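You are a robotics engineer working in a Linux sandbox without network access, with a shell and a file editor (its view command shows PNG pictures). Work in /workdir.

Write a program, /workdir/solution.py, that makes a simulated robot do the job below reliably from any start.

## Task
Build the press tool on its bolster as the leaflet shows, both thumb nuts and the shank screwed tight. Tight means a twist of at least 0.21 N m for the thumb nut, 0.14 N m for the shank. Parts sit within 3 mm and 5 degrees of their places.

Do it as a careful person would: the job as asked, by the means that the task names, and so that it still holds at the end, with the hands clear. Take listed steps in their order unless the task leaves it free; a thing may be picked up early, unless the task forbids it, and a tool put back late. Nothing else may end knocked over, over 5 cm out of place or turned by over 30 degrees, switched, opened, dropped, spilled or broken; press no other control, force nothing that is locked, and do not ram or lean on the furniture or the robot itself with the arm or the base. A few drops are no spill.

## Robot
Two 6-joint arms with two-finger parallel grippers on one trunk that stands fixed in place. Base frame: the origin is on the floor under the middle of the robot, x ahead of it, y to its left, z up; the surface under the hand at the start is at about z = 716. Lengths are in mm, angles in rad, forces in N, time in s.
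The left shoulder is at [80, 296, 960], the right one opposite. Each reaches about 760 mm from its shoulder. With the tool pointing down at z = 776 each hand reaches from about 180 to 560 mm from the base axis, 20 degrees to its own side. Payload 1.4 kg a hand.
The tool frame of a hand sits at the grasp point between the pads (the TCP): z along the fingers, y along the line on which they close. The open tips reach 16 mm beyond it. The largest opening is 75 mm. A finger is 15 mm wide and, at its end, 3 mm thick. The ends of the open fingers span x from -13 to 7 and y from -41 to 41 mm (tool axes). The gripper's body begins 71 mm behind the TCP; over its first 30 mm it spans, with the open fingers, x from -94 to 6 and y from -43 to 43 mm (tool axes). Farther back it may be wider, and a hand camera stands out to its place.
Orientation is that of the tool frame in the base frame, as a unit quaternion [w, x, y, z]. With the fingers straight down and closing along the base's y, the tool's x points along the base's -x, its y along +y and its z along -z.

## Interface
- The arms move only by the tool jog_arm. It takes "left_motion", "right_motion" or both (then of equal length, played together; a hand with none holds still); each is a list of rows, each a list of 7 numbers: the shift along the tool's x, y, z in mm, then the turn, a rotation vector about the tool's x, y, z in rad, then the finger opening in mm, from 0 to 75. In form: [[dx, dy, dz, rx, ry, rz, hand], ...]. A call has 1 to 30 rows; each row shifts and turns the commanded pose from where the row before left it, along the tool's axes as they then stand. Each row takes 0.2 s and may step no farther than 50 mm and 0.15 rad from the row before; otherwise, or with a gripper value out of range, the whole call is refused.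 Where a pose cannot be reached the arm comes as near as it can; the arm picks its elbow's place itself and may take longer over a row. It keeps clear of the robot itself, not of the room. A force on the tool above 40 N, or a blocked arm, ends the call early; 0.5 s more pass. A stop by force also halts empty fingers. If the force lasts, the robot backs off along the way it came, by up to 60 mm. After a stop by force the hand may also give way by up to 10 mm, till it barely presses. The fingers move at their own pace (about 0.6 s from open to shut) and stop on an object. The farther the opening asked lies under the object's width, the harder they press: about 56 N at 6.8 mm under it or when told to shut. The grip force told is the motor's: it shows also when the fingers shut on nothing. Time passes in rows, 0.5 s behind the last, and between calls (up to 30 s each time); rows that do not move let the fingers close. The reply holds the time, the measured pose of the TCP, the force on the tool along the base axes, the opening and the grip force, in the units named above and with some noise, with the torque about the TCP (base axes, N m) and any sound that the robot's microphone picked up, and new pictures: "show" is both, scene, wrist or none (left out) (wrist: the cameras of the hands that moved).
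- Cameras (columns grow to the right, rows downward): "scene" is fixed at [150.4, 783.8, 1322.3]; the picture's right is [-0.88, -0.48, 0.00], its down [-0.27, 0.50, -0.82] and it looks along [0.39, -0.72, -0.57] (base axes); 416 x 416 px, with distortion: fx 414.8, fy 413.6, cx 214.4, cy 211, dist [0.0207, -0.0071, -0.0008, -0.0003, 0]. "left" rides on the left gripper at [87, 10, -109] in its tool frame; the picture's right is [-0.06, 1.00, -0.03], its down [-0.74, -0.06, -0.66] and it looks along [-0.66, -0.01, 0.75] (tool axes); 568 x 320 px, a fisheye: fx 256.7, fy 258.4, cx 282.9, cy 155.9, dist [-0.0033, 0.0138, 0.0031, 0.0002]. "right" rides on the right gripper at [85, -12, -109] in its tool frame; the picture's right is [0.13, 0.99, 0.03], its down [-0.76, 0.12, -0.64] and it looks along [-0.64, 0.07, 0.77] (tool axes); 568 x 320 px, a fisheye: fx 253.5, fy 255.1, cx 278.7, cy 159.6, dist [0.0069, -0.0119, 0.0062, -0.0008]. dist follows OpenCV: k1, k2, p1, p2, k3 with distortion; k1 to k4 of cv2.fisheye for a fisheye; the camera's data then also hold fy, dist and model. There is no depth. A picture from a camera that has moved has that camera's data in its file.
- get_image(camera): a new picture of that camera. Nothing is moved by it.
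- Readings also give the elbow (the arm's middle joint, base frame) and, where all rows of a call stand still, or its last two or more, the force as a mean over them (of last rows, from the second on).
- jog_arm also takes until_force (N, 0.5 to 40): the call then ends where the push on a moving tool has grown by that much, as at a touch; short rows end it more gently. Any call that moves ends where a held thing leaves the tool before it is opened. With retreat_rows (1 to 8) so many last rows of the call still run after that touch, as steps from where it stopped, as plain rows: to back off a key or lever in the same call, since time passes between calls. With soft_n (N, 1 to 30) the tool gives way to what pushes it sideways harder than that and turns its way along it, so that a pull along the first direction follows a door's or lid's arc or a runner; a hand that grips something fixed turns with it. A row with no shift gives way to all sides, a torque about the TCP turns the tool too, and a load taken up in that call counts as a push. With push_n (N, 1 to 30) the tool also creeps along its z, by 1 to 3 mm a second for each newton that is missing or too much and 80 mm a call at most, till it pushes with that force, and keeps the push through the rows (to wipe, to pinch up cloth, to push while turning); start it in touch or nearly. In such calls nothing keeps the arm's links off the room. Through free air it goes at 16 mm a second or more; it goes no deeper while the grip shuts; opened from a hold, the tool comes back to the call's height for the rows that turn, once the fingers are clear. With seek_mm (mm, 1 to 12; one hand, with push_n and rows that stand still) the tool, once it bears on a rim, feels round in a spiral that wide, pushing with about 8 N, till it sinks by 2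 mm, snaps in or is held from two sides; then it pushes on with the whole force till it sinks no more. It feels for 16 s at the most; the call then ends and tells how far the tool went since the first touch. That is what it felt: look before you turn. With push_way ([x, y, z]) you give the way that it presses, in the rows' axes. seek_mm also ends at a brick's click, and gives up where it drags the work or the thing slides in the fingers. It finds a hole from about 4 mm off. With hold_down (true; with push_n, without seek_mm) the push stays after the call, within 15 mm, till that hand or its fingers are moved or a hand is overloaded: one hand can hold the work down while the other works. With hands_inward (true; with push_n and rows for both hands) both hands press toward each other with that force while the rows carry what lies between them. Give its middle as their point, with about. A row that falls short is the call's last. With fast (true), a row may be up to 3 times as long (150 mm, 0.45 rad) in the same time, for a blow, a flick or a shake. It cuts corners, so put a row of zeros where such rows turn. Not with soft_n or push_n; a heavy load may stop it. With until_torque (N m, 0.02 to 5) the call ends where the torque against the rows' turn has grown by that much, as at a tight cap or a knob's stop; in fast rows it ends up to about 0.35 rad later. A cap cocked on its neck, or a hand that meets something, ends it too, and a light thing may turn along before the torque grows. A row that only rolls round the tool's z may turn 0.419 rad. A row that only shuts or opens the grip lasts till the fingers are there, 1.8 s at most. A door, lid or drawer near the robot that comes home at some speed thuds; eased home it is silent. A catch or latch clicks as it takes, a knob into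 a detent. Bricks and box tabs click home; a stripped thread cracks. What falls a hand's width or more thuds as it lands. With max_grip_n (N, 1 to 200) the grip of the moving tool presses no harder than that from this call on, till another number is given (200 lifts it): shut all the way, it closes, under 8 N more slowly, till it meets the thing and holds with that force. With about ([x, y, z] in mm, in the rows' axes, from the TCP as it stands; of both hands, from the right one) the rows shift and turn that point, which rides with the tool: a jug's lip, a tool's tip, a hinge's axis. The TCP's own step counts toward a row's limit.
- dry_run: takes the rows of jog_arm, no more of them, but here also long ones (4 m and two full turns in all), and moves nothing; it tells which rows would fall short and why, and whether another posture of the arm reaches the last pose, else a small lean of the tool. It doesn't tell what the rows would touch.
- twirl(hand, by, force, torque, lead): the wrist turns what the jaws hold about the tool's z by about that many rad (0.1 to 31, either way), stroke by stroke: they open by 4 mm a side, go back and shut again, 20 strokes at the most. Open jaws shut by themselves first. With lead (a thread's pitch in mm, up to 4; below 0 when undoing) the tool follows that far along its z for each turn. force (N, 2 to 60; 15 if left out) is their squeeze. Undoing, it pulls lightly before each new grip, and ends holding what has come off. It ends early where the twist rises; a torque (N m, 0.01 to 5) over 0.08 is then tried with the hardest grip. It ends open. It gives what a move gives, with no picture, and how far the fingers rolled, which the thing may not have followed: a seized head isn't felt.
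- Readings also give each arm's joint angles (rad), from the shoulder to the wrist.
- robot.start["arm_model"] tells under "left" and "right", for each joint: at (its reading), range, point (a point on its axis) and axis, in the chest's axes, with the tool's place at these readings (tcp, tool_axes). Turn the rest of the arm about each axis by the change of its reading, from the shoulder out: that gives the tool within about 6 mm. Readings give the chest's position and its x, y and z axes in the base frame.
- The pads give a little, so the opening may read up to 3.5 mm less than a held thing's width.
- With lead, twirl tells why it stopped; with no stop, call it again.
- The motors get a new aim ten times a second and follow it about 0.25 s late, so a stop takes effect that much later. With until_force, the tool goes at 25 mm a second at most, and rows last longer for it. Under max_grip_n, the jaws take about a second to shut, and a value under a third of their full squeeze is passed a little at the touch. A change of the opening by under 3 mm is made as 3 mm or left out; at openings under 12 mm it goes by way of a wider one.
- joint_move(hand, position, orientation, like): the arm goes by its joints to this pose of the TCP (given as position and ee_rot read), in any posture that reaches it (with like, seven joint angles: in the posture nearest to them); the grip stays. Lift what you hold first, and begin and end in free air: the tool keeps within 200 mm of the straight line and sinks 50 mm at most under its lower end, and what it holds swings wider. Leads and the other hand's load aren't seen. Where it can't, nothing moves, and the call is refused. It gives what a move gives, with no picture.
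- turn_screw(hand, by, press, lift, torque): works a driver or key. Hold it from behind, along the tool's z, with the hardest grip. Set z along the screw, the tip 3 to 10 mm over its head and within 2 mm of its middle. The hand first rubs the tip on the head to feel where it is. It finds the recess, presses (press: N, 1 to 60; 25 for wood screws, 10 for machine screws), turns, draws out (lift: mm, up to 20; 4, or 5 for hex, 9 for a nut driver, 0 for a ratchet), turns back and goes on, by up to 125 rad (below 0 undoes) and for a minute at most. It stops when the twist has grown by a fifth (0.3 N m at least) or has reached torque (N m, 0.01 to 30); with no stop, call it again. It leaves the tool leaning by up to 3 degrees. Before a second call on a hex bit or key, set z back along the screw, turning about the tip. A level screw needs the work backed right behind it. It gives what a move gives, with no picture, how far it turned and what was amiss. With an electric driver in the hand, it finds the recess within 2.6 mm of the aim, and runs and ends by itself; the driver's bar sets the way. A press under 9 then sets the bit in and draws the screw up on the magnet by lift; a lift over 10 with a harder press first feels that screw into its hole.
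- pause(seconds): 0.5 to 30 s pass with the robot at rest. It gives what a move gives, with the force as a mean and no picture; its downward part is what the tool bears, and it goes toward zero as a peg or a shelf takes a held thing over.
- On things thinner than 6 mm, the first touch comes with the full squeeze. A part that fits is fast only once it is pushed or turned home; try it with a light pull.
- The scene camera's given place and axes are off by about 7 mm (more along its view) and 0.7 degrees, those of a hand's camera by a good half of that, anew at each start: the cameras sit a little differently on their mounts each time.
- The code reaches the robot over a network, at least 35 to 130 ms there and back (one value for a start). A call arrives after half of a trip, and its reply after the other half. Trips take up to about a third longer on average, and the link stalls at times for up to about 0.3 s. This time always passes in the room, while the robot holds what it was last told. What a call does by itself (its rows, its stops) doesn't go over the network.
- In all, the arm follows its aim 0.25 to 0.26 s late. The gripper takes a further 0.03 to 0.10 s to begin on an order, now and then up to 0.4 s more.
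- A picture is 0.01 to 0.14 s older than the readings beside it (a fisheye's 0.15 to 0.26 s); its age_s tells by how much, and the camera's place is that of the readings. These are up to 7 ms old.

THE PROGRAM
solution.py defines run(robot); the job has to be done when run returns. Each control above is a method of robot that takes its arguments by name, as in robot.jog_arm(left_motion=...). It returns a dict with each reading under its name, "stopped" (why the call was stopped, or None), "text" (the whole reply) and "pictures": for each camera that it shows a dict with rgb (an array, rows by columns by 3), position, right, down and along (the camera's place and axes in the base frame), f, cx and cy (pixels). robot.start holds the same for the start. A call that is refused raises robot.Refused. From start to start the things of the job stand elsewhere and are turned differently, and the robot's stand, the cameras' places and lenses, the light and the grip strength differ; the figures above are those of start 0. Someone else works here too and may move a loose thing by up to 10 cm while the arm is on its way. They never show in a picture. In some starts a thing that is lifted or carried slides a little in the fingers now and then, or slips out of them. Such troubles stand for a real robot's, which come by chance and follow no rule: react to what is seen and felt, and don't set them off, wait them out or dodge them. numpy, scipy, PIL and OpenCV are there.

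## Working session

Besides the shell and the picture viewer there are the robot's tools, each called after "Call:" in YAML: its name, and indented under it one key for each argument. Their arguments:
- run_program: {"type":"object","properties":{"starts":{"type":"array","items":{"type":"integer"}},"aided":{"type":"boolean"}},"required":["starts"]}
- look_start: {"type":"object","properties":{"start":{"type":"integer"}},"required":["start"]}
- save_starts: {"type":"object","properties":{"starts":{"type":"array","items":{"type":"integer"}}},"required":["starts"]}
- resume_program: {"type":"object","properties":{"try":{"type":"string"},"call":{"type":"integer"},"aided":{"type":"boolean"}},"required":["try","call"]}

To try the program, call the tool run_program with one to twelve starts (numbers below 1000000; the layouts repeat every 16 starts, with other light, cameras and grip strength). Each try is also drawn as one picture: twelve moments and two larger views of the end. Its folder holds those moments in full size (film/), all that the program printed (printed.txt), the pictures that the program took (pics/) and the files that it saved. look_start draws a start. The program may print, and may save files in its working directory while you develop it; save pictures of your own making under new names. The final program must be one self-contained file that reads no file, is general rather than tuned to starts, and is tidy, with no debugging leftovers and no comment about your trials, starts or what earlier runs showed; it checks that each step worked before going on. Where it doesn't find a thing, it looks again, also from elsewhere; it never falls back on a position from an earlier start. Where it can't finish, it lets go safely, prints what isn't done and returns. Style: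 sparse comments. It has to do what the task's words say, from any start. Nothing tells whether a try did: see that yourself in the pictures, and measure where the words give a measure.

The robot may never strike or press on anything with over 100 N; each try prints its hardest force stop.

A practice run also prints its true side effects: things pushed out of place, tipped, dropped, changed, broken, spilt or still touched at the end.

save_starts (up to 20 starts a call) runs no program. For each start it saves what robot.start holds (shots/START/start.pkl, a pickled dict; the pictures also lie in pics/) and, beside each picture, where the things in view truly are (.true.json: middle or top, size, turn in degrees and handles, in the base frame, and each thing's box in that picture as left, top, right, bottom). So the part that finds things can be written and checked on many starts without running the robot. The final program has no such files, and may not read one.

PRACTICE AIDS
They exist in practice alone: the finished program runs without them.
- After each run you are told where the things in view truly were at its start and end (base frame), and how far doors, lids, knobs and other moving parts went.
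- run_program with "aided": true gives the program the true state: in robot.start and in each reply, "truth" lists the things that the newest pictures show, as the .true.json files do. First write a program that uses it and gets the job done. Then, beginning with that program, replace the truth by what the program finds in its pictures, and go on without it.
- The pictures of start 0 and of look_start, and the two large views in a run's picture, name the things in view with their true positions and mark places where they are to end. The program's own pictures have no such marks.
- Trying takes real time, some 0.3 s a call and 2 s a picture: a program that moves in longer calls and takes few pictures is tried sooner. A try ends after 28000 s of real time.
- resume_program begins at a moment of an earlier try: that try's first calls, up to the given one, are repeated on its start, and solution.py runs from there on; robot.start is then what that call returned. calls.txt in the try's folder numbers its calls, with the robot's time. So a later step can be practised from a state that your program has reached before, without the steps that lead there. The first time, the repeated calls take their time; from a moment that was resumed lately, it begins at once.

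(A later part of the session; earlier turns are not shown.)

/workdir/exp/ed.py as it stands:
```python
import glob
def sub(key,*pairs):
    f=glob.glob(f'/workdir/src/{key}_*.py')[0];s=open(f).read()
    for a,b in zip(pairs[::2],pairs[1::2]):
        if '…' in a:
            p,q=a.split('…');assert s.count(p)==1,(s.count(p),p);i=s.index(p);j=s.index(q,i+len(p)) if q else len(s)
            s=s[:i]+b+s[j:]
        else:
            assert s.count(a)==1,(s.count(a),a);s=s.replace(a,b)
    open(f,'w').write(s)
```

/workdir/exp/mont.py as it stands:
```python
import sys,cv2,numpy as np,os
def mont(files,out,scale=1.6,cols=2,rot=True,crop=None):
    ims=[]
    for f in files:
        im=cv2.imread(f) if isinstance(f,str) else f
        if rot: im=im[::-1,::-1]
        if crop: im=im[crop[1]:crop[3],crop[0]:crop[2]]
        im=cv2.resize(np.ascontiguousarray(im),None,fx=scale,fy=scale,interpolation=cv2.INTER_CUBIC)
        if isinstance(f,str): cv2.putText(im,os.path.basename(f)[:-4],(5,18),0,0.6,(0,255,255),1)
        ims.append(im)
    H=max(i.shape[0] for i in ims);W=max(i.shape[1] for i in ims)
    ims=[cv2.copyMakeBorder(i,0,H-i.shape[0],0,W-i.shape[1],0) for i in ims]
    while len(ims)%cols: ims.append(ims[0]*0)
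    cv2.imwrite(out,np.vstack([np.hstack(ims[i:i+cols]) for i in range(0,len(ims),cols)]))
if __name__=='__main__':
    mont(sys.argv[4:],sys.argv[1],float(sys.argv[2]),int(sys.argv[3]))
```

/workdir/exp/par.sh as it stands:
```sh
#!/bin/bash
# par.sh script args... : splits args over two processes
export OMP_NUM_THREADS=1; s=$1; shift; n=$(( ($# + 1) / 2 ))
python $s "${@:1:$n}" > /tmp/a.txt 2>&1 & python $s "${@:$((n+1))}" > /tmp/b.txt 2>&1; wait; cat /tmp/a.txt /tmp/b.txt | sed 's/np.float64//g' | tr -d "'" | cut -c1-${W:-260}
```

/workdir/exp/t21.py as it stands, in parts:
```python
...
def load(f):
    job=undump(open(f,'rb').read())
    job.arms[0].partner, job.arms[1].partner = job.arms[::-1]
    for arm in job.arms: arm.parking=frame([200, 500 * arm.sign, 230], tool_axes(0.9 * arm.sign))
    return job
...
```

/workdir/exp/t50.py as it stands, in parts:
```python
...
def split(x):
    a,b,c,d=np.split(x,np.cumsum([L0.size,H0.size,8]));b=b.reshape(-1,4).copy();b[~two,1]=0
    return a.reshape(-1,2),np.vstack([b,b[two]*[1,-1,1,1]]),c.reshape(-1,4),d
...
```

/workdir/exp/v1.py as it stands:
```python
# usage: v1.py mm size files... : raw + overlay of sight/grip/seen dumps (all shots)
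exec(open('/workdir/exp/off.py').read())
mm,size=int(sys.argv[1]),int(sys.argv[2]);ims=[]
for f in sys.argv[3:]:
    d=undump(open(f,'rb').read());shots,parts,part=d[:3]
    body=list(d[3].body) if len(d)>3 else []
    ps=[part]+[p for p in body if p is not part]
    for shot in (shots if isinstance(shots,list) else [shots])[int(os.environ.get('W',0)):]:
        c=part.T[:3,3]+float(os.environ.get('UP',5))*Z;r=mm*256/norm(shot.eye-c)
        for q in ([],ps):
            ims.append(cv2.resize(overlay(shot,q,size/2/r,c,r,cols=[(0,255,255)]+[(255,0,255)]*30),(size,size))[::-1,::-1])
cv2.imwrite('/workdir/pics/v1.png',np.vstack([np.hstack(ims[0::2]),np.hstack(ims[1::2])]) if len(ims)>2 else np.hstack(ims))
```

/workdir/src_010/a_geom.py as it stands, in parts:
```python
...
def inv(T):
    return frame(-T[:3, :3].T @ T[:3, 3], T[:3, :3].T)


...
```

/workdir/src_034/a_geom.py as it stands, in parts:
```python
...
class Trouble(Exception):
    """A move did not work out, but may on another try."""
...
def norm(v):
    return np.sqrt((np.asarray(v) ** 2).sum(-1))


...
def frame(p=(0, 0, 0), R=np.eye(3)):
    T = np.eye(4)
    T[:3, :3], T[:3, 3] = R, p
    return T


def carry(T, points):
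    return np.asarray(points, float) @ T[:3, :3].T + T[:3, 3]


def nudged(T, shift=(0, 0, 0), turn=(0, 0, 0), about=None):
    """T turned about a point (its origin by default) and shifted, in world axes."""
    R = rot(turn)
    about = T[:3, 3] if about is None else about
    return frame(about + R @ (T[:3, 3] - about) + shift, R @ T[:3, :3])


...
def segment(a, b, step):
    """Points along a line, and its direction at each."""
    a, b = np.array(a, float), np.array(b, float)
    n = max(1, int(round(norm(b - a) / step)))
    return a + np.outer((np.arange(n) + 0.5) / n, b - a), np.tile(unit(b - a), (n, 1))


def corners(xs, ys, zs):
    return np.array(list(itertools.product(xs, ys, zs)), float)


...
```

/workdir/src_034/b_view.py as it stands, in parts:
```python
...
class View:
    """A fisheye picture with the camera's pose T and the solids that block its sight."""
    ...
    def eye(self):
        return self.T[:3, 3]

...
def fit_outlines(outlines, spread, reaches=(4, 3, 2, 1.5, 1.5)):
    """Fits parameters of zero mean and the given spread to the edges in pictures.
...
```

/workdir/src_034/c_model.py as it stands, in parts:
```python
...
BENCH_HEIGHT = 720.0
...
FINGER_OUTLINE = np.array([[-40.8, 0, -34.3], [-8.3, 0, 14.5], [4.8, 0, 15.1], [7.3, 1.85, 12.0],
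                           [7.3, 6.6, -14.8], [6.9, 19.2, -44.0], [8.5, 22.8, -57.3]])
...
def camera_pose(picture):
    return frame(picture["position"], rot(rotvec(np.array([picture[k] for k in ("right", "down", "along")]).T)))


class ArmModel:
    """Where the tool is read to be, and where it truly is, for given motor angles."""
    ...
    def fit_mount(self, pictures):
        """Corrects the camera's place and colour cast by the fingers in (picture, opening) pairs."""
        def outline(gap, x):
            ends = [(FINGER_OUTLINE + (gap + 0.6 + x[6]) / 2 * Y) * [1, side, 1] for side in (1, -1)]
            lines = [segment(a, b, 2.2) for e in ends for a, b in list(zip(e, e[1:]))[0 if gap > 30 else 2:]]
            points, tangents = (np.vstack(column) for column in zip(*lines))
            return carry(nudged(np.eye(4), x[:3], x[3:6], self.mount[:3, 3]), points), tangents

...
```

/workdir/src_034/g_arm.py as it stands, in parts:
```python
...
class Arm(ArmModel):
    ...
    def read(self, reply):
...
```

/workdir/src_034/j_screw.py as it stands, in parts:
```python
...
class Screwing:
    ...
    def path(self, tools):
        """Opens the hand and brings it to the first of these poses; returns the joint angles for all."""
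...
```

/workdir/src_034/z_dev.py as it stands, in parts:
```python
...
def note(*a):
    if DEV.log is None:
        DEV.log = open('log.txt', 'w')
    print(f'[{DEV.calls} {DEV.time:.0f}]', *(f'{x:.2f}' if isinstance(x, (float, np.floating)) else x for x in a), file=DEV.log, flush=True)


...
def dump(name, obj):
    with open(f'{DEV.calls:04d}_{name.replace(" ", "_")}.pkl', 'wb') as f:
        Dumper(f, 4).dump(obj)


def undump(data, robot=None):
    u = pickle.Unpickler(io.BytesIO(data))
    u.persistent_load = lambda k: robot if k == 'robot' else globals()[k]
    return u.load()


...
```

```bash
cd /workdir/exp; cat > t59.py <<'EOF'
from off import *
import off
def pic(d,c,side):
    f=f'{d}/pics/{c:03d}_{side}';p=json.load(open(f+'.json'));p['rgb']=cv2.imread(f+'.png')[...,::-1].copy()
    for k in ('position','right','down','along'): p[k]=np.array(p[k])
    return p
def cases(d):
    fn='cache/m'+d.split('/')[-1]+'.pkl'
    if os.path.exists(fn): return pickle.load(open(fn,'rb'))
    R=pickle.load(open(d+'/replies.pkl','rb'));B=undump(open(sorted(glob.glob(d+'/*_state_fit_dowel.pkl'))[0],'rb').read());out=[]
    for arm in B.arms:
        V=[]
        for c,n,k,o in R[:75]:
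            if 'left_position' in o: last=o
            if n=='get_image' and k['camera']==arm.side: V.append((c,last[arm.side+'_finger_gap']))
        P=[(pic(d,V[i][0],arm.side),V[i][1]*(V[i][1]>5)) for i in (1,2,3,7,8,9)]
        given=inv(arm.home)@frame(-BENCH_HEIGHT*Z)@camera_pose(pic(d,0,arm.side))
        out.append((arm.side,given,arm.mount,P))
    pickle.dump(out,open(fn,'wb'));return out
DIRS=[d for d in sorted(glob.glob('../runs/03[24]_*')) if os.path.exists(d+'/replies.pkl')]
if __name__=='__main__':
  S=[];fo=off.fit_outlines
  def spy(*a,**k): r=fo(*a,**k);S.append(r);return r
  off.fit_outlines=spy;np.set_printoptions(precision=1)
  for d in DIRS:
    t=[]
    for side,given,mount,P in cases(d):
        a=types.SimpleNamespace(mount=given.copy());ArmModel.fit_mount(a,P);x,_,sh=S[-1]
        t.append(f"{x[:3]} {x[6]:.1f} {sh:.2f} d{norm((a.mount-mount)[:3,3]):.1f} {np.mean(P[0][0]['rgb']):.0f}")
    print(d[-3:],*t,sep=' | ')
EOF
OMP_NUM_THREADS=1 python t59.py
```

```text
Traceback (most recent call last):
  File "/workdir/exp/t59.py", line 27, in <module>
    for side,given,mount,P in cases(d):
                              ~~~~~^^^
  File "/workdir/exp/t59.py", line 16, in cases
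    P=[(pic(d,V[i][0],arm.side),V[i][1]*(V[i][1]>5)) for i in (1,2,3,7,8,9)]
        ~~~^^^^^^^^^^^^^^^^^^^^
  File "/workdir/exp/t59.py", line 4, in pic
    f=f'{d}/pics/{c:03d}_{side}';p=json.load(open(f+'.json'));p['rgb']=cv2.imread(f+'.png')[...,::-1].copy()
                                             ~~~~^^^^^^^^^^^
FileNotFoundError: [Errno 2] No such file or directory: '../runs/032_start192/pics/005_left.json'
```

```bash
cd /workdir/exp; ls ../runs/034_start219/pics | grep png | head -50 | tr '\n' ' '; python - <<'EOF'
s=open('t59.py').read()
s=s.replace("        P=[(pic(d,V[i][0],arm.side)","        N=sorted(int(os.path.basename(f).split('_')[0]) for f in glob.glob(f'{d}/pics/*_{arm.side}.png'))[1:]\n        P=[(pic(d,N[i],arm.side)")
open('t59.py','w').write(s)
EOF
OMP_NUM_THREADS=1 python t59.py
```

```text
000_left.png 000_right.png 000_scene.png 003_left.png 006_left.png 008_left.png 010_left.png 013_left.png 016_left.png 018_left.png 021_left.png 023_left.png 025_left.png 028_left.png 030_left.png 033_left.png 035_left.png 038_left.png 040_left.png 042_left.png 045_left.png 049_right.png 051_right.png 053_right.png 056_right.png 058_right.png 061_right.png 063_right.png 066_right.png 068_right.png 070_right.png 073_right.png 075_right.png 078_right.png 080_right.png 083_right.png 085_right.png 087_right.png 090_right.png 095_left.png 1001_left.png 1002_right.png 1008_left.png 1011_right.png 1012_left.png 1013_right.png 1018_left.png 1019_right.png 1022_left.png 1023_right.png 192 | [ 1.1 -4.8  3.7] -0.3 0.73 d0.0 93 | [-3.2  2.7  4.4] -0.4 0.69 d0.0 88
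193 | [ 1.3 -2.7  6.4] -0.5 0.72 d0.0 55 | [ 1.3  4.1 -0.3] -0.4 0.76 d0.0 77
195 | [ 1.6  1.5 -3.9] -0.3 0.74 d0.0 112 | [ 4.1 -1.7  0.5] -0.5 0.72 d0.0 109
196 | [ 4.6  0.1 -4.7] -0.5 0.76 d0.0 107 | [ 5.9  4.6 -9. ] -0.5 0.72 d0.0 85
197 | [-4.3 -2.9  3.1] -0.3 0.76 d0.0 95 | [-1.1  5.5  3.4] -0.4 0.78 d0.0 91
198 | [ 5.6 -2.9 -7.2] -0.4 0.72 d0.0 101 | [-2.5  5.2  5.8] -0.4 0.75 d0.0 120
199 | [ 0.2 -0.9 -3.6] -0.5 0.80 d0.0 93 | [-5.4 -1.   8.7] -0.6 0.83 d0.0 98
200 | [-1.2  2.4  2.2] -0.5 0.79 d0.0 90 | [ 6.   0.1 -3.8] -0.8 0.77 d0.0 86
202 | [-6.9 -2.8  6.9] -0.4 0.77 d0.0 88 | [ 4.1 -0.3 -4.5] -0.3 0.68 d0.0 92
205 | [ 0.1 -0.2 -0. ] -0.2 0.72 d0.0 99 | [ 3.5  4.3 -4.2] -0.4 0.72 d0.0 115
206 | [-7.1  0.4  4.5] -0.5 0.78 d0.0 86 | [ 3.7 -2.  -5.1] -0.4 0.76 d0.0 74
207 | [-0.1 -2.3 -1.9] -0.4 0.77 d0.0 85 | [-4.6  0.8  5.7] -0.3 0.78 d0.0 77
208 | [-0.5 -3.7  1.1] -0.4 0.81 d0.0 74 | [ 0.7 -0.5  1.2] -0.5 0.74 d0.0 88
209 | [-0.1 -2.7  5.7] -0.6 0.83 d0.0 96 | [ 5.6  1.5 -9.9] -0.3 0.72 d0.0 92
211 | [ 6.6 -2.3 -0.3] -0.3 0.73 d0.0 93 | [ 2.2  0.2 -4.7] -0.3 0.71 d0.0 85
212 | [-1.   3.6  1.9] -0.3 0.71 d0.0 96 | [-0.   0.8 -2.9] -0.4 0.75 d0.0 91
215 | [ 0.9 -5.   2.1] 0.0 0.68 d0.0 78 | [-3.6 -1.7 -0.7] -0.7 0.81 d0.0 87
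216 | [ 6.5 -1.5 -6.5] -0.6 0.80 d0.0 98 | [1.2 1.  3.8] -0.3 0.72 d0.0 94
217 | [1.  3.  1.6] -0.5 0.77 d0.0 91 | [-5.2  1.4 10.7] -0.4 0.80 d0.0 86
218 | [-1.2  1.4  3.3] -0.5 0.76 d0.0 81 | [ 0.7 -2.8 -5.6] -0.6 0.74 d0.0 84
219 | [  1.2   1.2 -10. ] 0.8 0.23 d0.0 77 | [ 0.   0.9 -0.2] -0.2 0.73 d0.0 71
220 | [ 5.5 -2.9 -5. ] -0.4 0.75 d0.0 92 | [-4.6  6.2  6.1] -0.3 0.74 d0.0 79
223 | [ 4.9  1.7 -1.5] -0.5 0.80 d0.0 93 | [ 0.7 -1.4  2.1] -0.4 0.76 d0.0 83
```

```bash
cd /workdir/exp; cat > _e.py <<'EOF'
from ed import sub
sub('c', '''        def outline(gap, x):…        face = corners([7]''', '''        def outline(gap, guess, x):
            ends = [(FINGER_OUTLINE + (gap + 0.4 + x[6]) / 2 * Y) * [1, side, 1] for side in (1, -1)]
            lines = [segment(a, b, 2.2) for e in ends for a, b in list(zip(e, e[1:]))[0 if gap > 30 else 2:]]
            points, tangents = (np.vstack(column) for column in zip(*lines))
            return carry(nudged(np.eye(4), guess + x[:3], x[3:6], self.mount[:3, 3]), points), tangents

        def fit(guess):
            x, _, share = fit_outlines(
                lambda x: [(view, *outline(gap, guess, x), lambda y, gap=gap: outline(gap, guess, y)[0]) for view, gap in views],
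                [4, 3, 4, 0.005, 0.005, 0.005, 0.3], (14, 10, 7, 5, 3, 2, 2, 1.5))
            return share, nudged(np.eye(4), guess + x[:3], x[3:6], self.mount[:3, 3])

        views = [(View(picture, self.mount), gap) for picture, gap in pictures]
        fits = [fit(guess) for guess in sorted(corners((0, -6, 6), (0, -5, 5, -10, 10), (0, -8, 8)), key=norm)]
        best = max(share for share, _ in fits)
        note("MOUNT", best, fits[0][0])
        if best < 0.5:
            raise Trouble(f"the {self.side} camera does not make out its fingers")
        self.mount = inv(next(motion for share, motion in fits if share > best - 0.03)) @ self.mount
''', '''        return share > 0.55
''', '')
EOF
python _e.py; cat > t60.py <<'EOF'
from t59 import *
np.set_printoptions(precision=1);L=[];off.note=lambda *a:L.append(a)
for d in [DIRS[int(i)] for i in sys.argv[1:]]:
    t=[]
    for side,given,mount,P in cases(d):
        t0=time.time();a=types.SimpleNamespace(mount=given.copy(),side=side);ArmModel.fit_mount(a,P)
        t.append(f"{(given-a.mount)[:3,3]} {L[-1][1]:.2f} {L[-1][2]:.2f} d{norm((a.mount-mount)[:3,3]):.1f} {time.time()-t0:.0f}s")
    print(d[-3:],*t,sep=' | ')
EOF
./par.sh t60.py 20 21 16 13 3 8
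```

```text
219 | [-0.8 -6.8  9.2] 0.76 0.24 d11.5 5s | [ 0.1  0.9 -0.4] 0.74 0.73 d0.2 5s
220 | [ 5.6 -2.6 -5.1] 0.78 0.78 d0.3 5s | [-4.5  6.2  6. ] 0.76 0.75 d0.2 6s
215 | [ 1.  -4.9  1.9] 0.69 0.68 d0.2 5s | [-3.5 -1.7 -0.7] 0.82 0.81 d0.1 5s
209 | [-0.  -2.6  5.6] 0.84 0.84 d0.1 6s | [  5.6   1.5 -10. ] 0.74 0.72 d0.1 5s
196 | [ 4.7  0.2 -4.8] 0.77 0.76 d0.1 5s | [ 6.   4.6 -9. ] 0.73 0.72 d0.1 5s
202 | [-6.8 -2.8  6.8] 0.78 0.77 d0.1 5s | [ 4.1 -0.5 -4.7] 0.70 0.68 d0.2 5s
```

```bash
cd /workdir; ./lg 034_start215 | grep -v "trim\|reach\|align\|look \|route" | awk -F'[][ ]' '$2==75 || $2>1150' | grep "shank\|confirm\|GRIP\|TROUBLE\|way" | grep -v "cand.* 0\.[01][0-9] " | cut -c1-200 | head -40; ls runs/034_start215 | tail -22 | tr '\n' ' '
```

```text
[75 97] cand shank 0.52 [399 108 12] True True
[75 97] cand shank 0.23 [705 135 12] False False
[75 97] cand shank -0.06 [353 -695 12] False True
[75 97] way 3.92 [(array([542., 132., 4]), np.int64(0), -6, np.float64(0.76)), (array([440., -85., 4]), np.int64(0), -6, np.float64(1.16))]
[1213 1805] PLAN shank [398.6 108.2 12.2]
[1213 1805] way 8.38 [(array([388., 133., 12]), np.int64(0), 108, np.float64(0.28)), (array([330., 27., 12]), np.int64(0), 108, np.float64(0.29)), (array([330., 27., 12]), np.int64(1), -42, np.float64
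[1216 1811] confirm [0 0.2 4.6] 0.64 0.53
[1221 1818] GRIP shank -0.74 [1.2 -0.2 0.1]
[1222 1818] way 8.10 [(array([389., 133., 12]), np.int64(0), 108, np.float64(0.0)), (array([330., 27., 12]), np.int64(0), 108, np.float64(0.29)), (array([330., 27., 12]), np.int64(1), -42, np.float64(
[1231 1832] PLAN shank [331.3 0.4 12.2]
[1231 1832] way 5.81 [(array([331., 27., 12]), np.int64(1), -42, np.float64(1.53)), (array([436., -50., 102]), np.int64(1), -42, np.float64(2.28))]
[1236 1845] confirm [3 -0.1 14.4] 0.85 -0.09
[1236 1845] TROUBLE the shank is not where it was 
[1261 1886] cand shank 0.32 [334 -2 12] False True
[1261 1886] cand shank 0.22 [704 135 12] False False
[1261 1886] cand shank -0.00 [867 242 27] False True
[1261 1886] cand shank -0.00 [345 507 27] False True
[1261 1886] cand shank -0.00 [267 501 27] False True
[1261 1886] cand shank -0.00 [636 70 27] False True
[1261 1886] cand shank -0.01 [851 432 27] False True
[1261 1886] cand shank -0.02 [614 -200 27] False True
[1261 1886] cand shank -0.02 [647 105 27] False True
[1261 1886] cand shank -0.02 [269 -339 27] False True
[1261 1886] cand shank -0.03 [268 -336 27] False True
[1261 1886] SEARCH shank [334.7 0.3 0] 7 []
[1292 1936] cand shank 0.32 [334 0 12] True True
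[1292 1936] cand shank 0.20 [704 128 12] False False
[1292 1936] cand shank 0.20 [388 594 27] False True
[1292 1936] cand shank -0.00 [678 47 12] False True
[1292 1936] cand shank -0.01 [630 -208 27] False True
[1292 1936] cand shank -0.01 [639 -213 27] False True
[1292 1936] cand shank -0.01 [851 432 27] False True
[1292 1936] cand shank -0.01 [659 -3 27] False True
[1292 1936] cand shank -0.01 [636 70 27] False True
[1292 1936] cand shank -0.01 [641 46 27] False True
[1292 1936] cand shank -0.02 [647 106 27] False True
[1292 1936] cand shank -0.02 [639 -43 27] False True
[1292 1936] cand shank -0.02 [644 71 27] False True
[1292 1936] cand shank -0.04 [633 2 27] False True
[1292 1936] SEARCH shank [334.7 0.3 0] 16 [(array([334.4, 0.5, 12.2]), np.float64(1.8002393927224925e-09))]
1295_confirm.pkl 1320_search.pkl 1351_search.pkl 1418_search.pkl 1421_confirm.pkl 1446_search.pkl 1477_search.pkl 1544_search.pkl 1632_search.pkl 1635_confirm.pkl 1660_search.pkl 1691_search.pkl 1758_search.pkl 1846_search.pkl calls.txt film film.png log.txt pics printed.txt replies.pkl solution.py 
```

```bash
cd /workdir/exp; UP=0 OMP_NUM_THREADS=1 python v1.py 65 400 ../runs/034_start215/1216_confirm.pkl ../runs/034_start215/1236_confirm.pkl ../runs/034_start215/1295_confirm.pkl
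```

```text
(no output)
```

View /workdir/pics/v1.png

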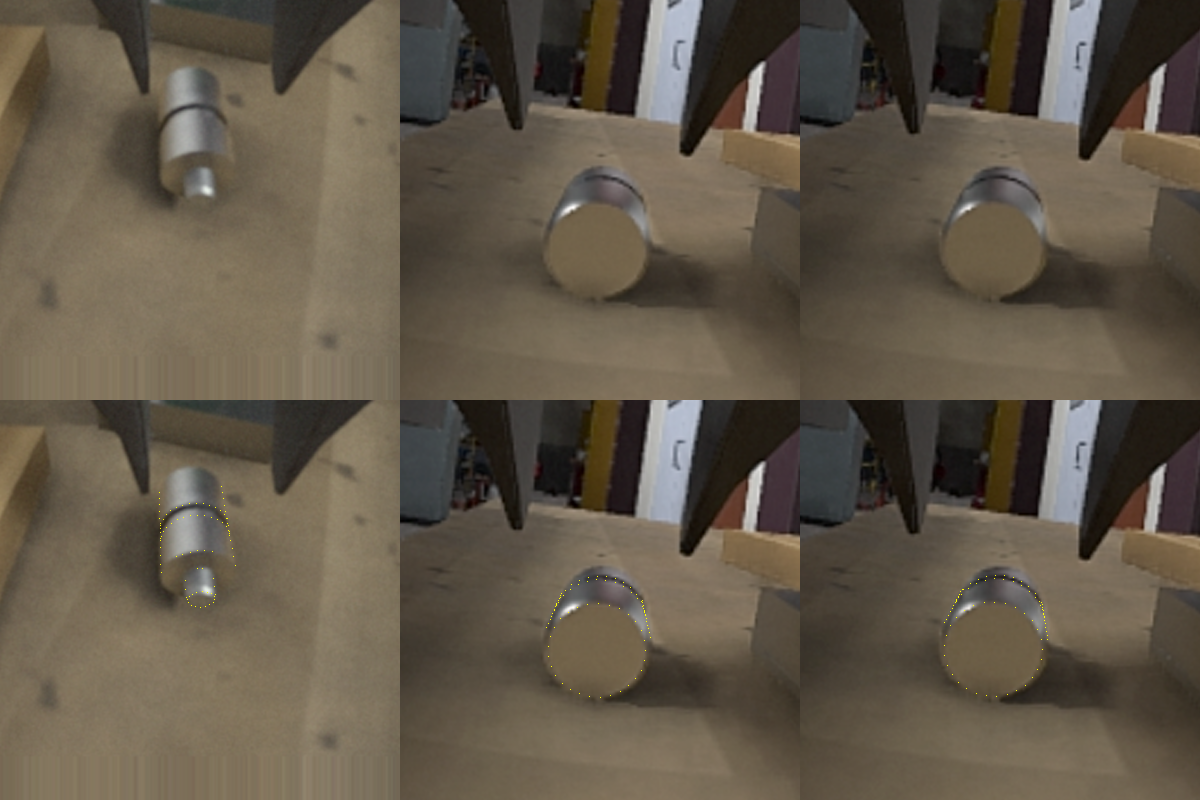

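```bash
cd /workdir; for s in 212 220; do ./lg 034_start$s | grep -v "look\|align\|trim\|reach\|cand.*False" | grep -m1 -B7 -A12 "!! jog_arm.*left the tool" | grep -v route | cut -c1-170; echo; done; cat > exp/t61.py <<'EOF'
import pickle,glob,numpy as np
np.set_printoptions(precision=0,suppress=True)
for f in sorted(glob.glob('runs/03[24]*/replies.pkl')):
    R=[r for r in pickle.load(open(f,'rb')) if r[1]!='get_image']
    for i,(c,n,k,o) in enumerate(R):
        if 'left the tool' in o['text']:
            s='left' if 'left_motion' in k else 'right'
            print(f[-16:-12],c,[(r[0],r[3]['time'],r[3][s+'_position'],r[3][s+'_finger_gap'],len(r[2].get(s+'_motion',[]))) for r in R[i-2:i+1]],np.linalg.norm(np.array(k[s+'_motion'])[:7,:3],axis=1))
EOF
python exp/t61.py | sed 's/array//g'; ./lg 034_start220 | grep -v "look\|align\|trim\|reach [0-9]" | grep -m1 -B12 -A3 "cannot reach" | cut -c1-170
```

```text
[595 987] track [-1 0] 0 [0.1 0 0 -0.1 0 0] 0.90
[595 987] way 3.58 [(array([504., 413., 0]), np.int64(0), 18, np.float64(0.0)), (array([469., 12., 21]), np.int64(0), 18, np.float64(1.58))]
[597 994] !! jog_arm stopped in row 5 (left hand): the held thing left the tool; the commanded pose is now the measured one ['stopped in row 5 (left hand): the held thing
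[597 994] TROUBLE the left arm was stopped: stopped in row 5 (left hand): the held thing left the tool; the commanded pose is now the measured one 
[623 1031] cand spring 0.52 [811 436 13] True True
[623 1031] SEARCH spring [501.4 414.9 0] 7 [(array([534.4, -100.3, 41.7]), np.float64(1.0000000000000002)), (array([811.3, 436.4, 12.9]), np.float64(4.817254886105171e-09
[623 1031] PLAN spring [811.3 436.4 12.9]

[799 1145] lined up 8.04
[803 1149] confirm [0 0 -0.5] 0.93 0.73
[814 1165] GRIP punch plate -0.23 [-0.1 0.2 1.1]
[815 1165] track [0 0] 0 [0 0 0 -2.9 0.2 5.2] 0.92
[815 1165] way 5.99 [(array([587., -181., 0]), np.int64(1), 24, np.float64(0.0)), (array([414., -96., 0]), np.int64(1), 24, np.float64(0.44)), (array([414., -96., 0]), np
[816 1168] !! jog_arm stopped in row 6 (right hand): the held thing left the tool; the commanded pose is now the measured one ['stopped in row 6 (right hand): the held th
[816 1168] TROUBLE the right arm was stopped: stopped in row 6 (right hand): the held thing left the tool; the commanded pose is now the measured one 
[846 1217] cand punch plate 0.77 [598 -179 23] True True
[846 1217] SEARCH punch plate [617.5 -176.8 0] 7 [(array([597.6, -179.1, 23.2]), np.float64(0.9999999999999998))]

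t196 659 [(656, 912.1, [612.5, 243.1, 745.8], 20.8, 1), (658, 914.2, [612.8, 243.0, 775.6], 20.8, 6), (659, 916.7, [614.8, 244.3, 879.7], 0.0, 16)] [19. 21. 21. 21. 21.  0. 43.]
t196 1331 [(1329, 1965.2, [484.0, -8.2, 858.0], 37.8, 10), (1330, 1966.0, [480.9, -6.6, 859.1], 37.8, 0), (1331, 1970.6, [463.1, 5.7, 858.7], 8.7, 10)] [ 0. 19. 10.  1.  1.  1. 26.]
t212 597 [(594, 986.9, [494.7, 414.3, 759.4], 25.0, 1), (596, 990.5, [492.9, 415.7, 788.2], 25.0, 6), (597, 993.7, [494.0, 415.5, 891.3], 0.0, 17)] [23. 25. 25. 25.  0. 42. 42.]
t217 443 [(440, 722.3, [489.2, 361.1, 798.6], 14.5, 1), (442, 725.4, [487.3, 360.5, 827.2], 14.5, 6), (443, 728.4, [491.2, 347.5, 896.6], 0.0, 15)] [ 7. 25. 25.  0. 41. 41. 40.]
t220 816 [(813, 1163.9, [586.3, -187.2, 745.0], 62.6, 7), (814, 1165.4, [586.6, -187.4, 745.1], 46.2, 1), (816, 1168.5, [608.9, -185.0, 803.4], 0.0, 7)] [33. 33.  7.  6.  6.  6.  0.]
[1995 2892] track [0 0] 0 [0.2 0 -0.2 -0.2 0.3 0] 0.77
[1995 2892] SIGHT [1.3 -1.4 11] [-11.1 -1.6 -1.8]
[2001 2901] base [0 0.1 0 -0.2 0 -0.4] 0.97
[2001 2901] track [0 0] 0 [0.1 0 -0.1 0.3 2.5 0] 0.85
[2001 2901] SIGHT [0.1 0.1 1] [-1 -1.8 -13.5]
[2001 2901] PECK shank 0 [0 0] [0.3 -0.2 -2.9] [0.1 0.1] -2.83
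[2002 2903] lower 0.00 [0.1 -0.9 0.7] [-24.7 -1.8 -12.1] [7.7 1.2 4.4]
[2003 2905] lower 6.00 [0 -1.8 1.1] [-29 -3.2 -6.2] [-3 1.1 7]
[2008 2909] base [0 0.1 0 -0.1 0 -0.6] 0.90
[2008 2909] SEEN shank 1.06 1.00 55.51 34.96 0.52 [-0.1 -0.1 1] 0.79
[2008 2909] SWEEP 9 left 0.42
[2008 2909] route 0.00 -47.97 27.00
[2010 2915] TROUBLE the left arm cannot reach that far 
[2010 2915] SWEEP 9 left 0.42
[2010 2915] TROUBLE the left arm cannot reach that far 
[2010 2915] SWEEP 9 left 0.42
```

View /workdir/runs/034_start212/film.png

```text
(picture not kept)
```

```bash
cd /workdir; ./sm 034 208 211 220 209 223 216 218 215 | grep "head\|==\|punch plate" | cut -c1-520; ./sm 034 209 | grep spring | cut -c1-700; grep -h "out of reach" runs/034_*/log.txt | grep jog_arm | cut -c1-200
```

```text
== 208
871 head g-0.5 P(-0.7 -0.1 -7.2) P(3.2 1.6 16.8) P(4.6 5 17.0) P(3.4 8 16.9) 941 TROUBLE something is in the head's way  970 TROUBLE Number of samples, -2, must be non-negative Traceback (most recent call last): L4:-0.6
1001 head g-0.5 P(-0.8 -0.6 -5.7) P(-0.6 -0.4 -4.7) S0.0(0.1 0.4 0.1) m189/71 e0.63
== 211
794 head g-0.2 P(-0.9 -0.4 -8.6) P(1 3.6 17.7) 831 TROUBLE something is in the head's way  860 TROUBLE Number of samples, -1, must be non-negative Traceback (most recent call last):
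881 head g-0.2 P(-0.6 -0.3 -8.6) P(-0.6 -0.5 -5.7) S0.0(-0.6 -0.7 0.1) m190/75 e0.66
== 220
1344 thick g-1.2 P(-0.4 0.3 -8.5) L6:2.8 L6:1.5 L12:1.3 S1.1(0.1 -0.3 0.3) m57/21 e0.56 1388 TROUBLE the head is not where it was 
1418 head g-0.2 L4:0.8
1445 head g-0.2 P(-0.7 -0.3 -7.5) P(-0.8 0.4 0.5) P(-0.9 0.8 -5.6) L6:0.5 S0.5(-0.6 0.4 0.1) m187/84 e0.63
== 209
1048 head g-0.2 P(0.3 -2 -8.7) P(-0.6 -0.1 -5.4) L6:0.5 S0.5(-0.6 0 0.1) m206/124 e0.70
== 223
831 head g-0.1 P(-0.3 -1 -9.3) P(-0.3 -0.1 -5.0) L6:0.7 S0.7(0.2 0.6 0.1) m186/115 e0.63
== 216
863 head g-0.3 P(-2.1 -1.4 0.1) P(-1.2 -1.4 0.1) P(-0.9 -0.3 -11.5) P(-0.8 -0.5 -4.9) S0.0(0.4 0.4 0.1) m199/47 e0.68
== 218
856 head g0.3 P(-0.4 -0.9 -11.1) P(-1 0.5 0.3) P(0.1 1 0.5) P(-0.7 0.3 -4.8) L6:0.8 S0.8(-0.7 0.3 0.3) m214/114 e0.73
== 215
822 head g-0.2 P(-0.6 -0.5 -7.3) P(-0.6 -0.5 0.1) P(-0.5 -0.3 -5.5) S0.0(-0.5 -0.3 0) m199/108 e0.68
506 spring g-1.0 P(-1 1.1 -4.9) L6:1.4 S0.7(0.4 0.1 0.5) m14/9 e0.43
570 spring g-0.8 P(-0.2 -0.4 0.6) P(0.3 0.1 0.5) P(0.4 0.1 0.5) P(0.2 -0.7 0.5) P(-0.7 0.9 0.7) P(-0.7 0 0.5) P(-0.7 0.1 0.6) P(0.5 -0.1 0.5) P(0 0.7 0.5) P(-1.1 1.7 1.0) P(0.2 0.2 0.4) P(-0.4 1.3 0.3) 683 TROUBLE the spring does not go in  L6:28 L6:7.4 L6:-13.5 S0.0(0 0 0) m14/12 e0.46
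[743 1108] !! jog_arm None ["left hand out of reach, approached as far as the arm can: row 3 (row 3: the arm would meet the robot's body; short by 6.0 mm and 0.0 rad)"]
```

```bash
cd /workdir; ./lg 034_start211 | awk -F'[][ ]' '$2>=812 && $2<=862' | grep -v "trim\|align\|look \|base\|route" | cut -c1-110 | head -36;  ./sm 034 220 218 223 | grep "punch" | cut -c1-700; ./lg 034_start209 | awk -F'[][ ]' '$2>=570 && $2<=720' | grep "track\|slide\|lower" | cut -c1-80 | sed -n '1,5p;27,50p'; cd exp; F=$(ls ../runs/034_start209/*_sight.pkl | awk -F/ '{n=substr($NF,1,4)+0; if (n>570 && n<720) print}'); UP=5 OMP_NUM_THREADS=1 python v1.py 45 300 $(echo "$F" | sed -n '1p;5p;21p')
```

```text
[812 1390] reach 1 [3.1 0 -11.2] [0.1 -0.1 0] 5.82
[813 1393] reach 2 [4 -1.1 -11.2] [-0.3 0.4 -0.2] 6.00
[814 1395] reach 3 [3.3 -0.4 -11.3] [-0.4 0.4 0.1] 5.91
[815 1397] reach 4 [3.1 0 -11.3] [-0.4 0.4 -0.1] 5.90
[817 1397] track [0 0] 20 [0.1 0 -0.1 1.8 -4.7 0.9] 0.93
[817 1397] SIGHT [-0.2 3.4 23.5] [-0.8 -20.2 3.8]
[817 1397] reach 0 [3.6 -0.9 -12.2] [0.4 0.6 -0.9] 8.32
[818 1401] reach 1 [3.6 -1.1 -11.8] [-0.7 -0.3 0.1] 8.34
[819 1403] reach 2 [4.2 -1.9 -11.6] [-0.7 -0.2 -1.5] 9.86
[820 1405] reach 3 [1.6 -1.2 -12.1] [-0.7 0 -0.3] 5.39
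[821 1407] reach 4 [2.4 -1.3 -12] [-0.7 -0.2 -0.4] 6.56
[824 1410] track [-1 1] 0 [0.9 0 -0.9 1.4 16.5 -1.1] 0.90
[824 1410] SIGHT [1 3.6 23.5] [-0.3 -6.1 1]
[824 1410] PECK head plate 0 [0 0] [1.4 4 17.4] [1 3.6] 17.68
[824 1410] reach 0 [2.5 -1 -11.7] [0.4 -0.2 -0.1] 6.01
[825 1414] reach 1 [3.6 -2.3 -11.7] [-0.2 -0.1 -0.1] 6.24
[826 1416] reach 2 [2.9 -1.3 -11.9] [-0.7 0.5 0.1] 6.22
[827 1418] reach 3 [2.2 -2.3 -11.8] [-1 0.4 -0.3] 6.18
[828 1421] reach 4 [2.6 -1.7 -11.7] [-1.1 0.1 -0.2] 6.17
[831 1422] slide 17.72 1 -72.38
[831 1422] track [0 0] 40 [-0.4 0 0.3 1.8 -9.3 -3.1] 0.96
[831 1422] SIGHT [0.4 -1.9 33.1] [-25.2 -11.5 1]
[831 1422] TROUBLE something is in the head plate's way 
[833 1430] way 2.67 [(array([453., -17., 126]), np.int64(1), 18, np.float64(0.0)), (array([453., -15., 93]), n
[837 1434] lookout 8 2.28 1.22 [287.7 21 184.1] [-196.8 160 92.6]
[842 1441] track [0 0] 0 [-0.1 0 0.2 1.7 -1.7 -3.4] 0.93
[842 1441] SIGHT [-4.8 -1.1 26] [-13.1 18.6 3]
[842 1441] reach 0 [5.3 1.4 3.2] [1.1 -1.6 -0.2] 3.76
[844 1446] reach 1 [-2.9 7.4 8.7] [1.5 -1.2 1.1] 6.29
[846 1449] reach 2 [-4.5 3.9 9] [0.6 -0.8 0.4] 5.53
[848 1452] reach 3 [-4 4.5 9.1] [1 -0.8 0.7] 5.63
[850 1455] reach 4 [-4.2 3.2 9.6] [0.8 -0.5 0.6] 5.61
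[852 1455] track [0 -1] 0 [-0.2 0 -0.1 0.4 0.7 -4.4] 0.94
[852 1455] SIGHT [4.2 -3.9 23.3] [-2.7 -4.2 -8.8]
[852 1455] reach 0 [-4.1 3.9 5.3] [0.5 -0.3 2.2] 11.66
[854 1460] reach 1 [-3.9 3.7 5.8] [0.7 -0.2 1.1] 10.89
814 punch g-0.2 816 !! jog_arm stopped in row 6 (right hand): the held thing left the tool; the commanded pose is now the measured one 'stopped in row 6 (right hand): the held thing left the tool; the commanded pose is now the measured one' 816 TROUBLE the right arm was stopped: stopped in row 6 (right hand): the held thing left the tool; the commanded pose is now the measured one 
865 punch g-0.2 L4:1.2 L4:1.2
895 punch g-0.2 P(-3.3 1.3 -9.6) P(0 -1.8 2.6) P(0.2 -1.2 -0.2) P(-1 0.3 0.8) P(0 -0.7 -0.0) P(-0.6 0.7 0.8) 1001 TROUBLE something is in the punch's way  P(-2.4 1.4 -9.7) P(0.7 0.5 0.8) P(-0.4 -0.2 -0.3) P(-0.3 -3.1 2.1) P(-0.6 -0.1 -0.3) P(1.1 0.5 1.2) P(1.5 -2.4 3.0) P(1.1 -0.9 0.3) 1121 TROUBLE something is in the punch's way  L4:-0.9
1148 punch g-0.2 P(-2.4 1.1 -8.9) P(0 -0.2 0.5) P(-1.7 0.8 -7.5) S0.0(-0.9 0.7 -0.5) m296/138 e0.62
631 punch g-0.0 P(-2 -1.2 -6.2) P(-0.7 -0.3 -0.3) P(-0.8 -0.6 -6.5) S0.0(-0.5 -0.6 0) m328/235 e0.62
607 punch g-0.1 616 !! coarse 0.00 0 0 0 P(-1.4 -0.2 -5.6) P(-1.9 -1.7 -10.4) S0.0(-0.2 -0.4 -0.1) m306/142 e0.68
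[571 787] track [-1 0] 0 [0 -0.1 0 0.4 0.1 0] 0.75
[580 801] slide 0.00 -2 -1.75
[580 801] track [-1 0] 0 [0 -0.1 0 0.2 0 0] 0.55
[583 804] track [-1 0] 0 [0 0 0 0.1 0.2 0] 0.60
[586 806] track [0 0] 0 [0 0 0 0.1 0 0] 0.60
[683 894] track [0 0] 0 [0 0 0 0.2 -0.1 0] 0.73
[694 911] slide 0.00 30 0.50
[694 911] track [0 0] 0 [0 -0.1 0 0.3 0 0] 0.28
[695 915] lower 0.00 [-1.4 1.1 51.3] [2.1 2.2 -3.7] [-0.1 -0.3 2.4]
[696 917] lower 0.00 [3.5 -3.8 50.2] [-14.8 -15.1 -3.7] [2.2 0.9 15.3]
[697 920] lower 6.00 [0 0.6 28] [-1.4 4.4 -1.4] [1.8 -1.4 1.8]
[698 922] lower 6.00 [1.3 -0.4 7.4] [-7.2 -0.5 -1.9] [0.1 -0.9 2]
[699 924] lower 6.00 [1.3 -1.9 -13.5] [-8.3 -2.5 -6.1] [-1.5 -0.4 1.5]
```

View /workdir/pics/v1.png

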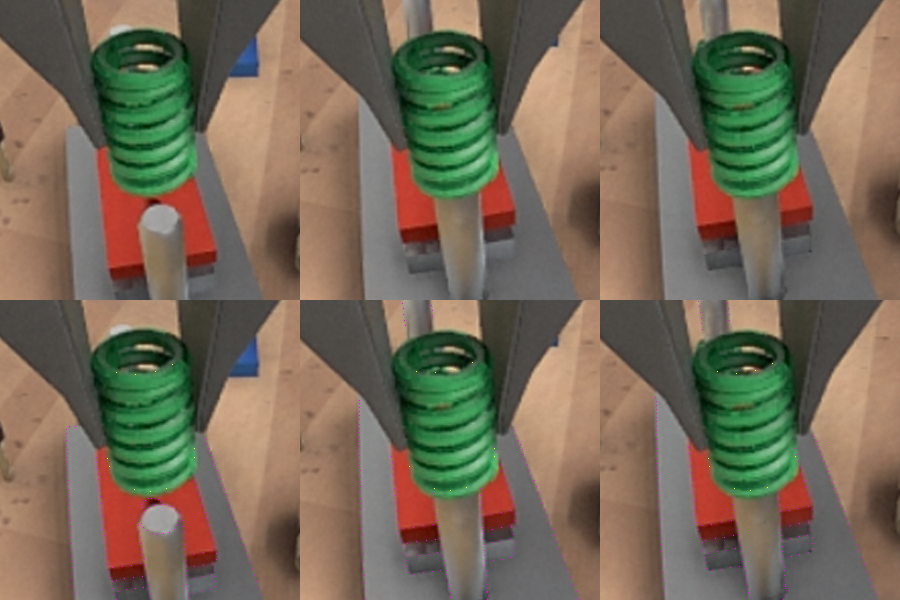

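```bash
cd /workdir; ./sm 032 193 195 196 197 199 205 206 202 | grep "head g" | cut -c1-200; ./lg 034_start220 | awk -F'[][ ]' '$2>=925 && $2<=1002' | grep -v "align\|look \|base\|route" | cut -c1-100 | sed -n '1,22p;88,120p'; for d in runs/034_*; do echo -n "$(grep -c GRIP $d/log.txt)/$(grep -c lookout $d/log.txt) "; done 2>/dev/null;  ./lg 034_start209 | awk -F'[][ ]' '$2>=570 && $2<=580' | grep -v "align\|look " | cut -c1-170
```

```text
948 head g-0.2 P(-0.2 -1.3 -10.0) L6:6.2 L6:0.6 L6:0.4 S0.4(-0.7 0 0.1) m185/98 e0.69
898 head g-0.1 P(-1.4 1.5 -9.8) L6:6.7 L6:5.6 L12:5.7 L6:5.8 L12:6.2 L18:5.9 L6:5.9 L12:5.9 L18:5.8 L6:0 S0.0(-0.1 -0.3 0) m206/109 e0.67
1011 head g-0.1
1036 head g-0.1 P(-0.7 0 -8.0) S0.0(-0.7 0.3 0) m205/73 e0.71
912 head g-0.1 P(-0.1 0 0.3) P(0.4 -2.1 -5.5) S0.0(-0.2 -0.5 0.1) m201/109 e0.68
856 head g0.1 P(-0.7 -0.3 -7.7) L6:5.8 L6:6.6 L12:6.5 L6:5.9 L12:6.2 L18:6.3 L6:5.8 L12:6 L18:5.8 L6:5.9 L12:6 L18:6.4 P(-0.8 -0.3 -14.5) L6:6.1 L6:6.2 L12:6.2 L6:5.9 L12:6.1 L18:6.4 S0.0(-0.4 -0.3 0)
962 head g-0.2 967 !! coarse 0.60 0 -2 0 967 !! again 1.2 5.7 -4.7 -2.2 -6.1 1.1 P(-0.9 -0.5 -8.8) L6:5.5 L6:6.2 L12:5.3 L6:6.7 L12:6.4 L18:6.1 L6:6.2 L12:6 L18:5.7 L6:-0.3 S0.0(-0.3 -0.2 0.2) m204/10
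788 head g-0.2 P(0.6 -2.5 -11.0) L6:2.5 L6:0.3 L6:0.2 S0.2(-0.6 0 0.1) m189/97 e0.66
899 head g0.1 P(0.4 -1.4 0.3) P(1.1 -1 1.0) P(-0.6 -0.9 -9.6) L6:0.5 S0.5(-0.2 -0.2 0.1) m173/113 e0.58 965 TROUBLE the nut is not where it was 
[925 1340] trim [0 -19 47 -36 -5 0] left [0 4 24 -1 2 0]
[925 1340] reach 2 [-4.5 3.2 -9.5] [0.9 1 0.1] 5.66
[926 1342] trim [0 0 30 -4 3 0] left [-1 8 10 14 8 0]
[926 1342] reach 3 [-3.8 4.3 -9] [1.3 1.2 0.3] 5.65
[928 1345] trim [0 13 0 23 10 0] left [0 -3 5 9 2 0]
[928 1345] reach 4 [-2.4 1.3 -0.7] [0.2 0.2 0] 1.42
[930 1345] track [-1 -1] 35 [0.6 -0.3 0.4 1.6 4.6 -6.1] 0.78
[930 1345] SIGHT [3.4 -2.2 22.3] [25.1 10.5 1.9]
[930 1345] reach 0 [-1.9 1.3 -1.4] [-1.7 -1.1 -0.5] 5.09
[932 1349] trim [0 -42 88 -71 0 0] left [-1 5 -16 6 0 -1]
[932 1349] reach 1 [3 -1 2] [-1.2 -0.2 -0.5] 6.43
[933 1351] trim [0 0 0 -13 2 -3] left [0 -1 3 5 -4 -2]
[933 1351] reach 2 [-2.1 0.6 0.5] [-0.9 1 -0.8] 4.64
[934 1353] trim [0 0 0 9 -3 0] left [0 1 -1 -2 -4 0]
[934 1353] reach 3 [0.5 -1.1 1.2] [-1.3 0.4 -0.7] 2.95
[935 1355] trim [0 0 0 -5 -4 0] left [0 0 0 6 1 -1]
[935 1355] reach 4 [-1.3 0.9 0.5] [-0.7 0.8 -0.4] 3.41
[938 1357] track [0 -2] 0 [0.3 0.2 -0.2 -2.6 10.3 -2.8] 0.79
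[938 1357] SIGHT [0 -1.8 17.3] [22.1 -14.4 1.7]
[938 1357] PECK punch plate 0 [0 0] [1.7 -2 1.2] [0 -1.8] 2.58
[938 1357] reach 0 [0.5 1.6 4.2] [-1.5 0.2 -0.1] 2.74
[940 1362] trim [-13 -7 0 0 -29 0] left [1 -2 -2 0 2 -1]
[988 1426] trim [0 0 0 -8 -2 0] left [0 0 2 -5 0 0]
[988 1426] reach 4 [0.4 -0.3 0.2] [-0.2 -0.8 0] 1.36
[991 1427] track [0 0] 0 [0 -0.1 -0.5 -1.3 2.3 -1.3] 0.82
[991 1427] SIGHT [-0.6 0.7 15.6] [5.6 12.1 -4]
[991 1427] PECK punch plate 4 [0 0.2] [0 -0.1 0] [-0.6 0.7] 0.85
[991 1427] reach 0 [0.8 -0.5 5.9] [-0.6 -1.2 0.3] 3.29
[993 1432] trim [0 -11 0 -6 0 2] left [-2 0 0 -4 1 -1]
[993 1432] reach 1 [1.3 0.5 2.6] [-0.4 -1 0.2] 1.80
[995 1434] trim [0 -5 0 -5 5 0] left [0 -3 1 -7 0 -1]
[995 1434] reach 2 [1.1 -0.6 2] [-0.6 -0.9 0] 1.60
[997 1437] trim [0 -3 0 -7 0 0] left [0 21 -1 7 1 1]
[997 1437] reach 3 [-2.1 1.7 -11.9] [0.5 1.1 0.1] 6.20
[998 1439] trim [0 20 0 10 2 0] left [0 16 7 6 1 -1]
[998 1439] reach 4 [-2.9 1.8 -11.5] [0.4 1 0] 6.09
[1001 1440] slide 17.49 1 -206.19
[1001 1440] track [0 0] 0 [0.2 -0.2 0.1 -0.4 11.8 1.8] 0.63
[1001 1440] SIGHT [9.3 -4.8 46.9] [-2.8 -26.1 -1.8]
[1001 1440] TROUBLE something is in the punch plate's way 
22/22 20/21 21/22 11/9 / 21/19 23/20 9/7 21/20 2/12 28/23 22/21 [570 787] GRIP spring -0.82 [-0.2 0.1 -0.3]
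[571 787] track [-1 0] 0 [0 -0.1 0 0.4 0.1 0] 0.75
[571 787] way 3.48 [(array([532., 473., 0]), np.int64(0), 18, np.float64(0.0)), (array([365., 94., 21]), np.int64(0), 18, np.float64(1.48))]
[572 789] route 0.00 -94.42 10.70
[572 789] route 20.00 -74.42 11.69
[572 789] route 40.00 -54.42 12.80
[572 789] route 60.00 -34.42 13.94
[572 789] route 100.00 5.58 19.60
[575 795] lookout 8 1.40 0.54 [237.2 2.9 177.8] [-76.2 -202.2 78.9]
[575 795] route 0.00 -48.88 20.81
[580 801] slide 0.00 -2 -1.75
[580 801] track [-1 0] 0 [0 -0.1 0 0.2 0 0] 0.55
[580 801] SIGHT [1.2 -1 105.2] [-4.6 -2 2.7]
[580 801] reach 0 [5.2 -3.1 -19.6] [-0.2 -0.7 -0.2] 10.26
```

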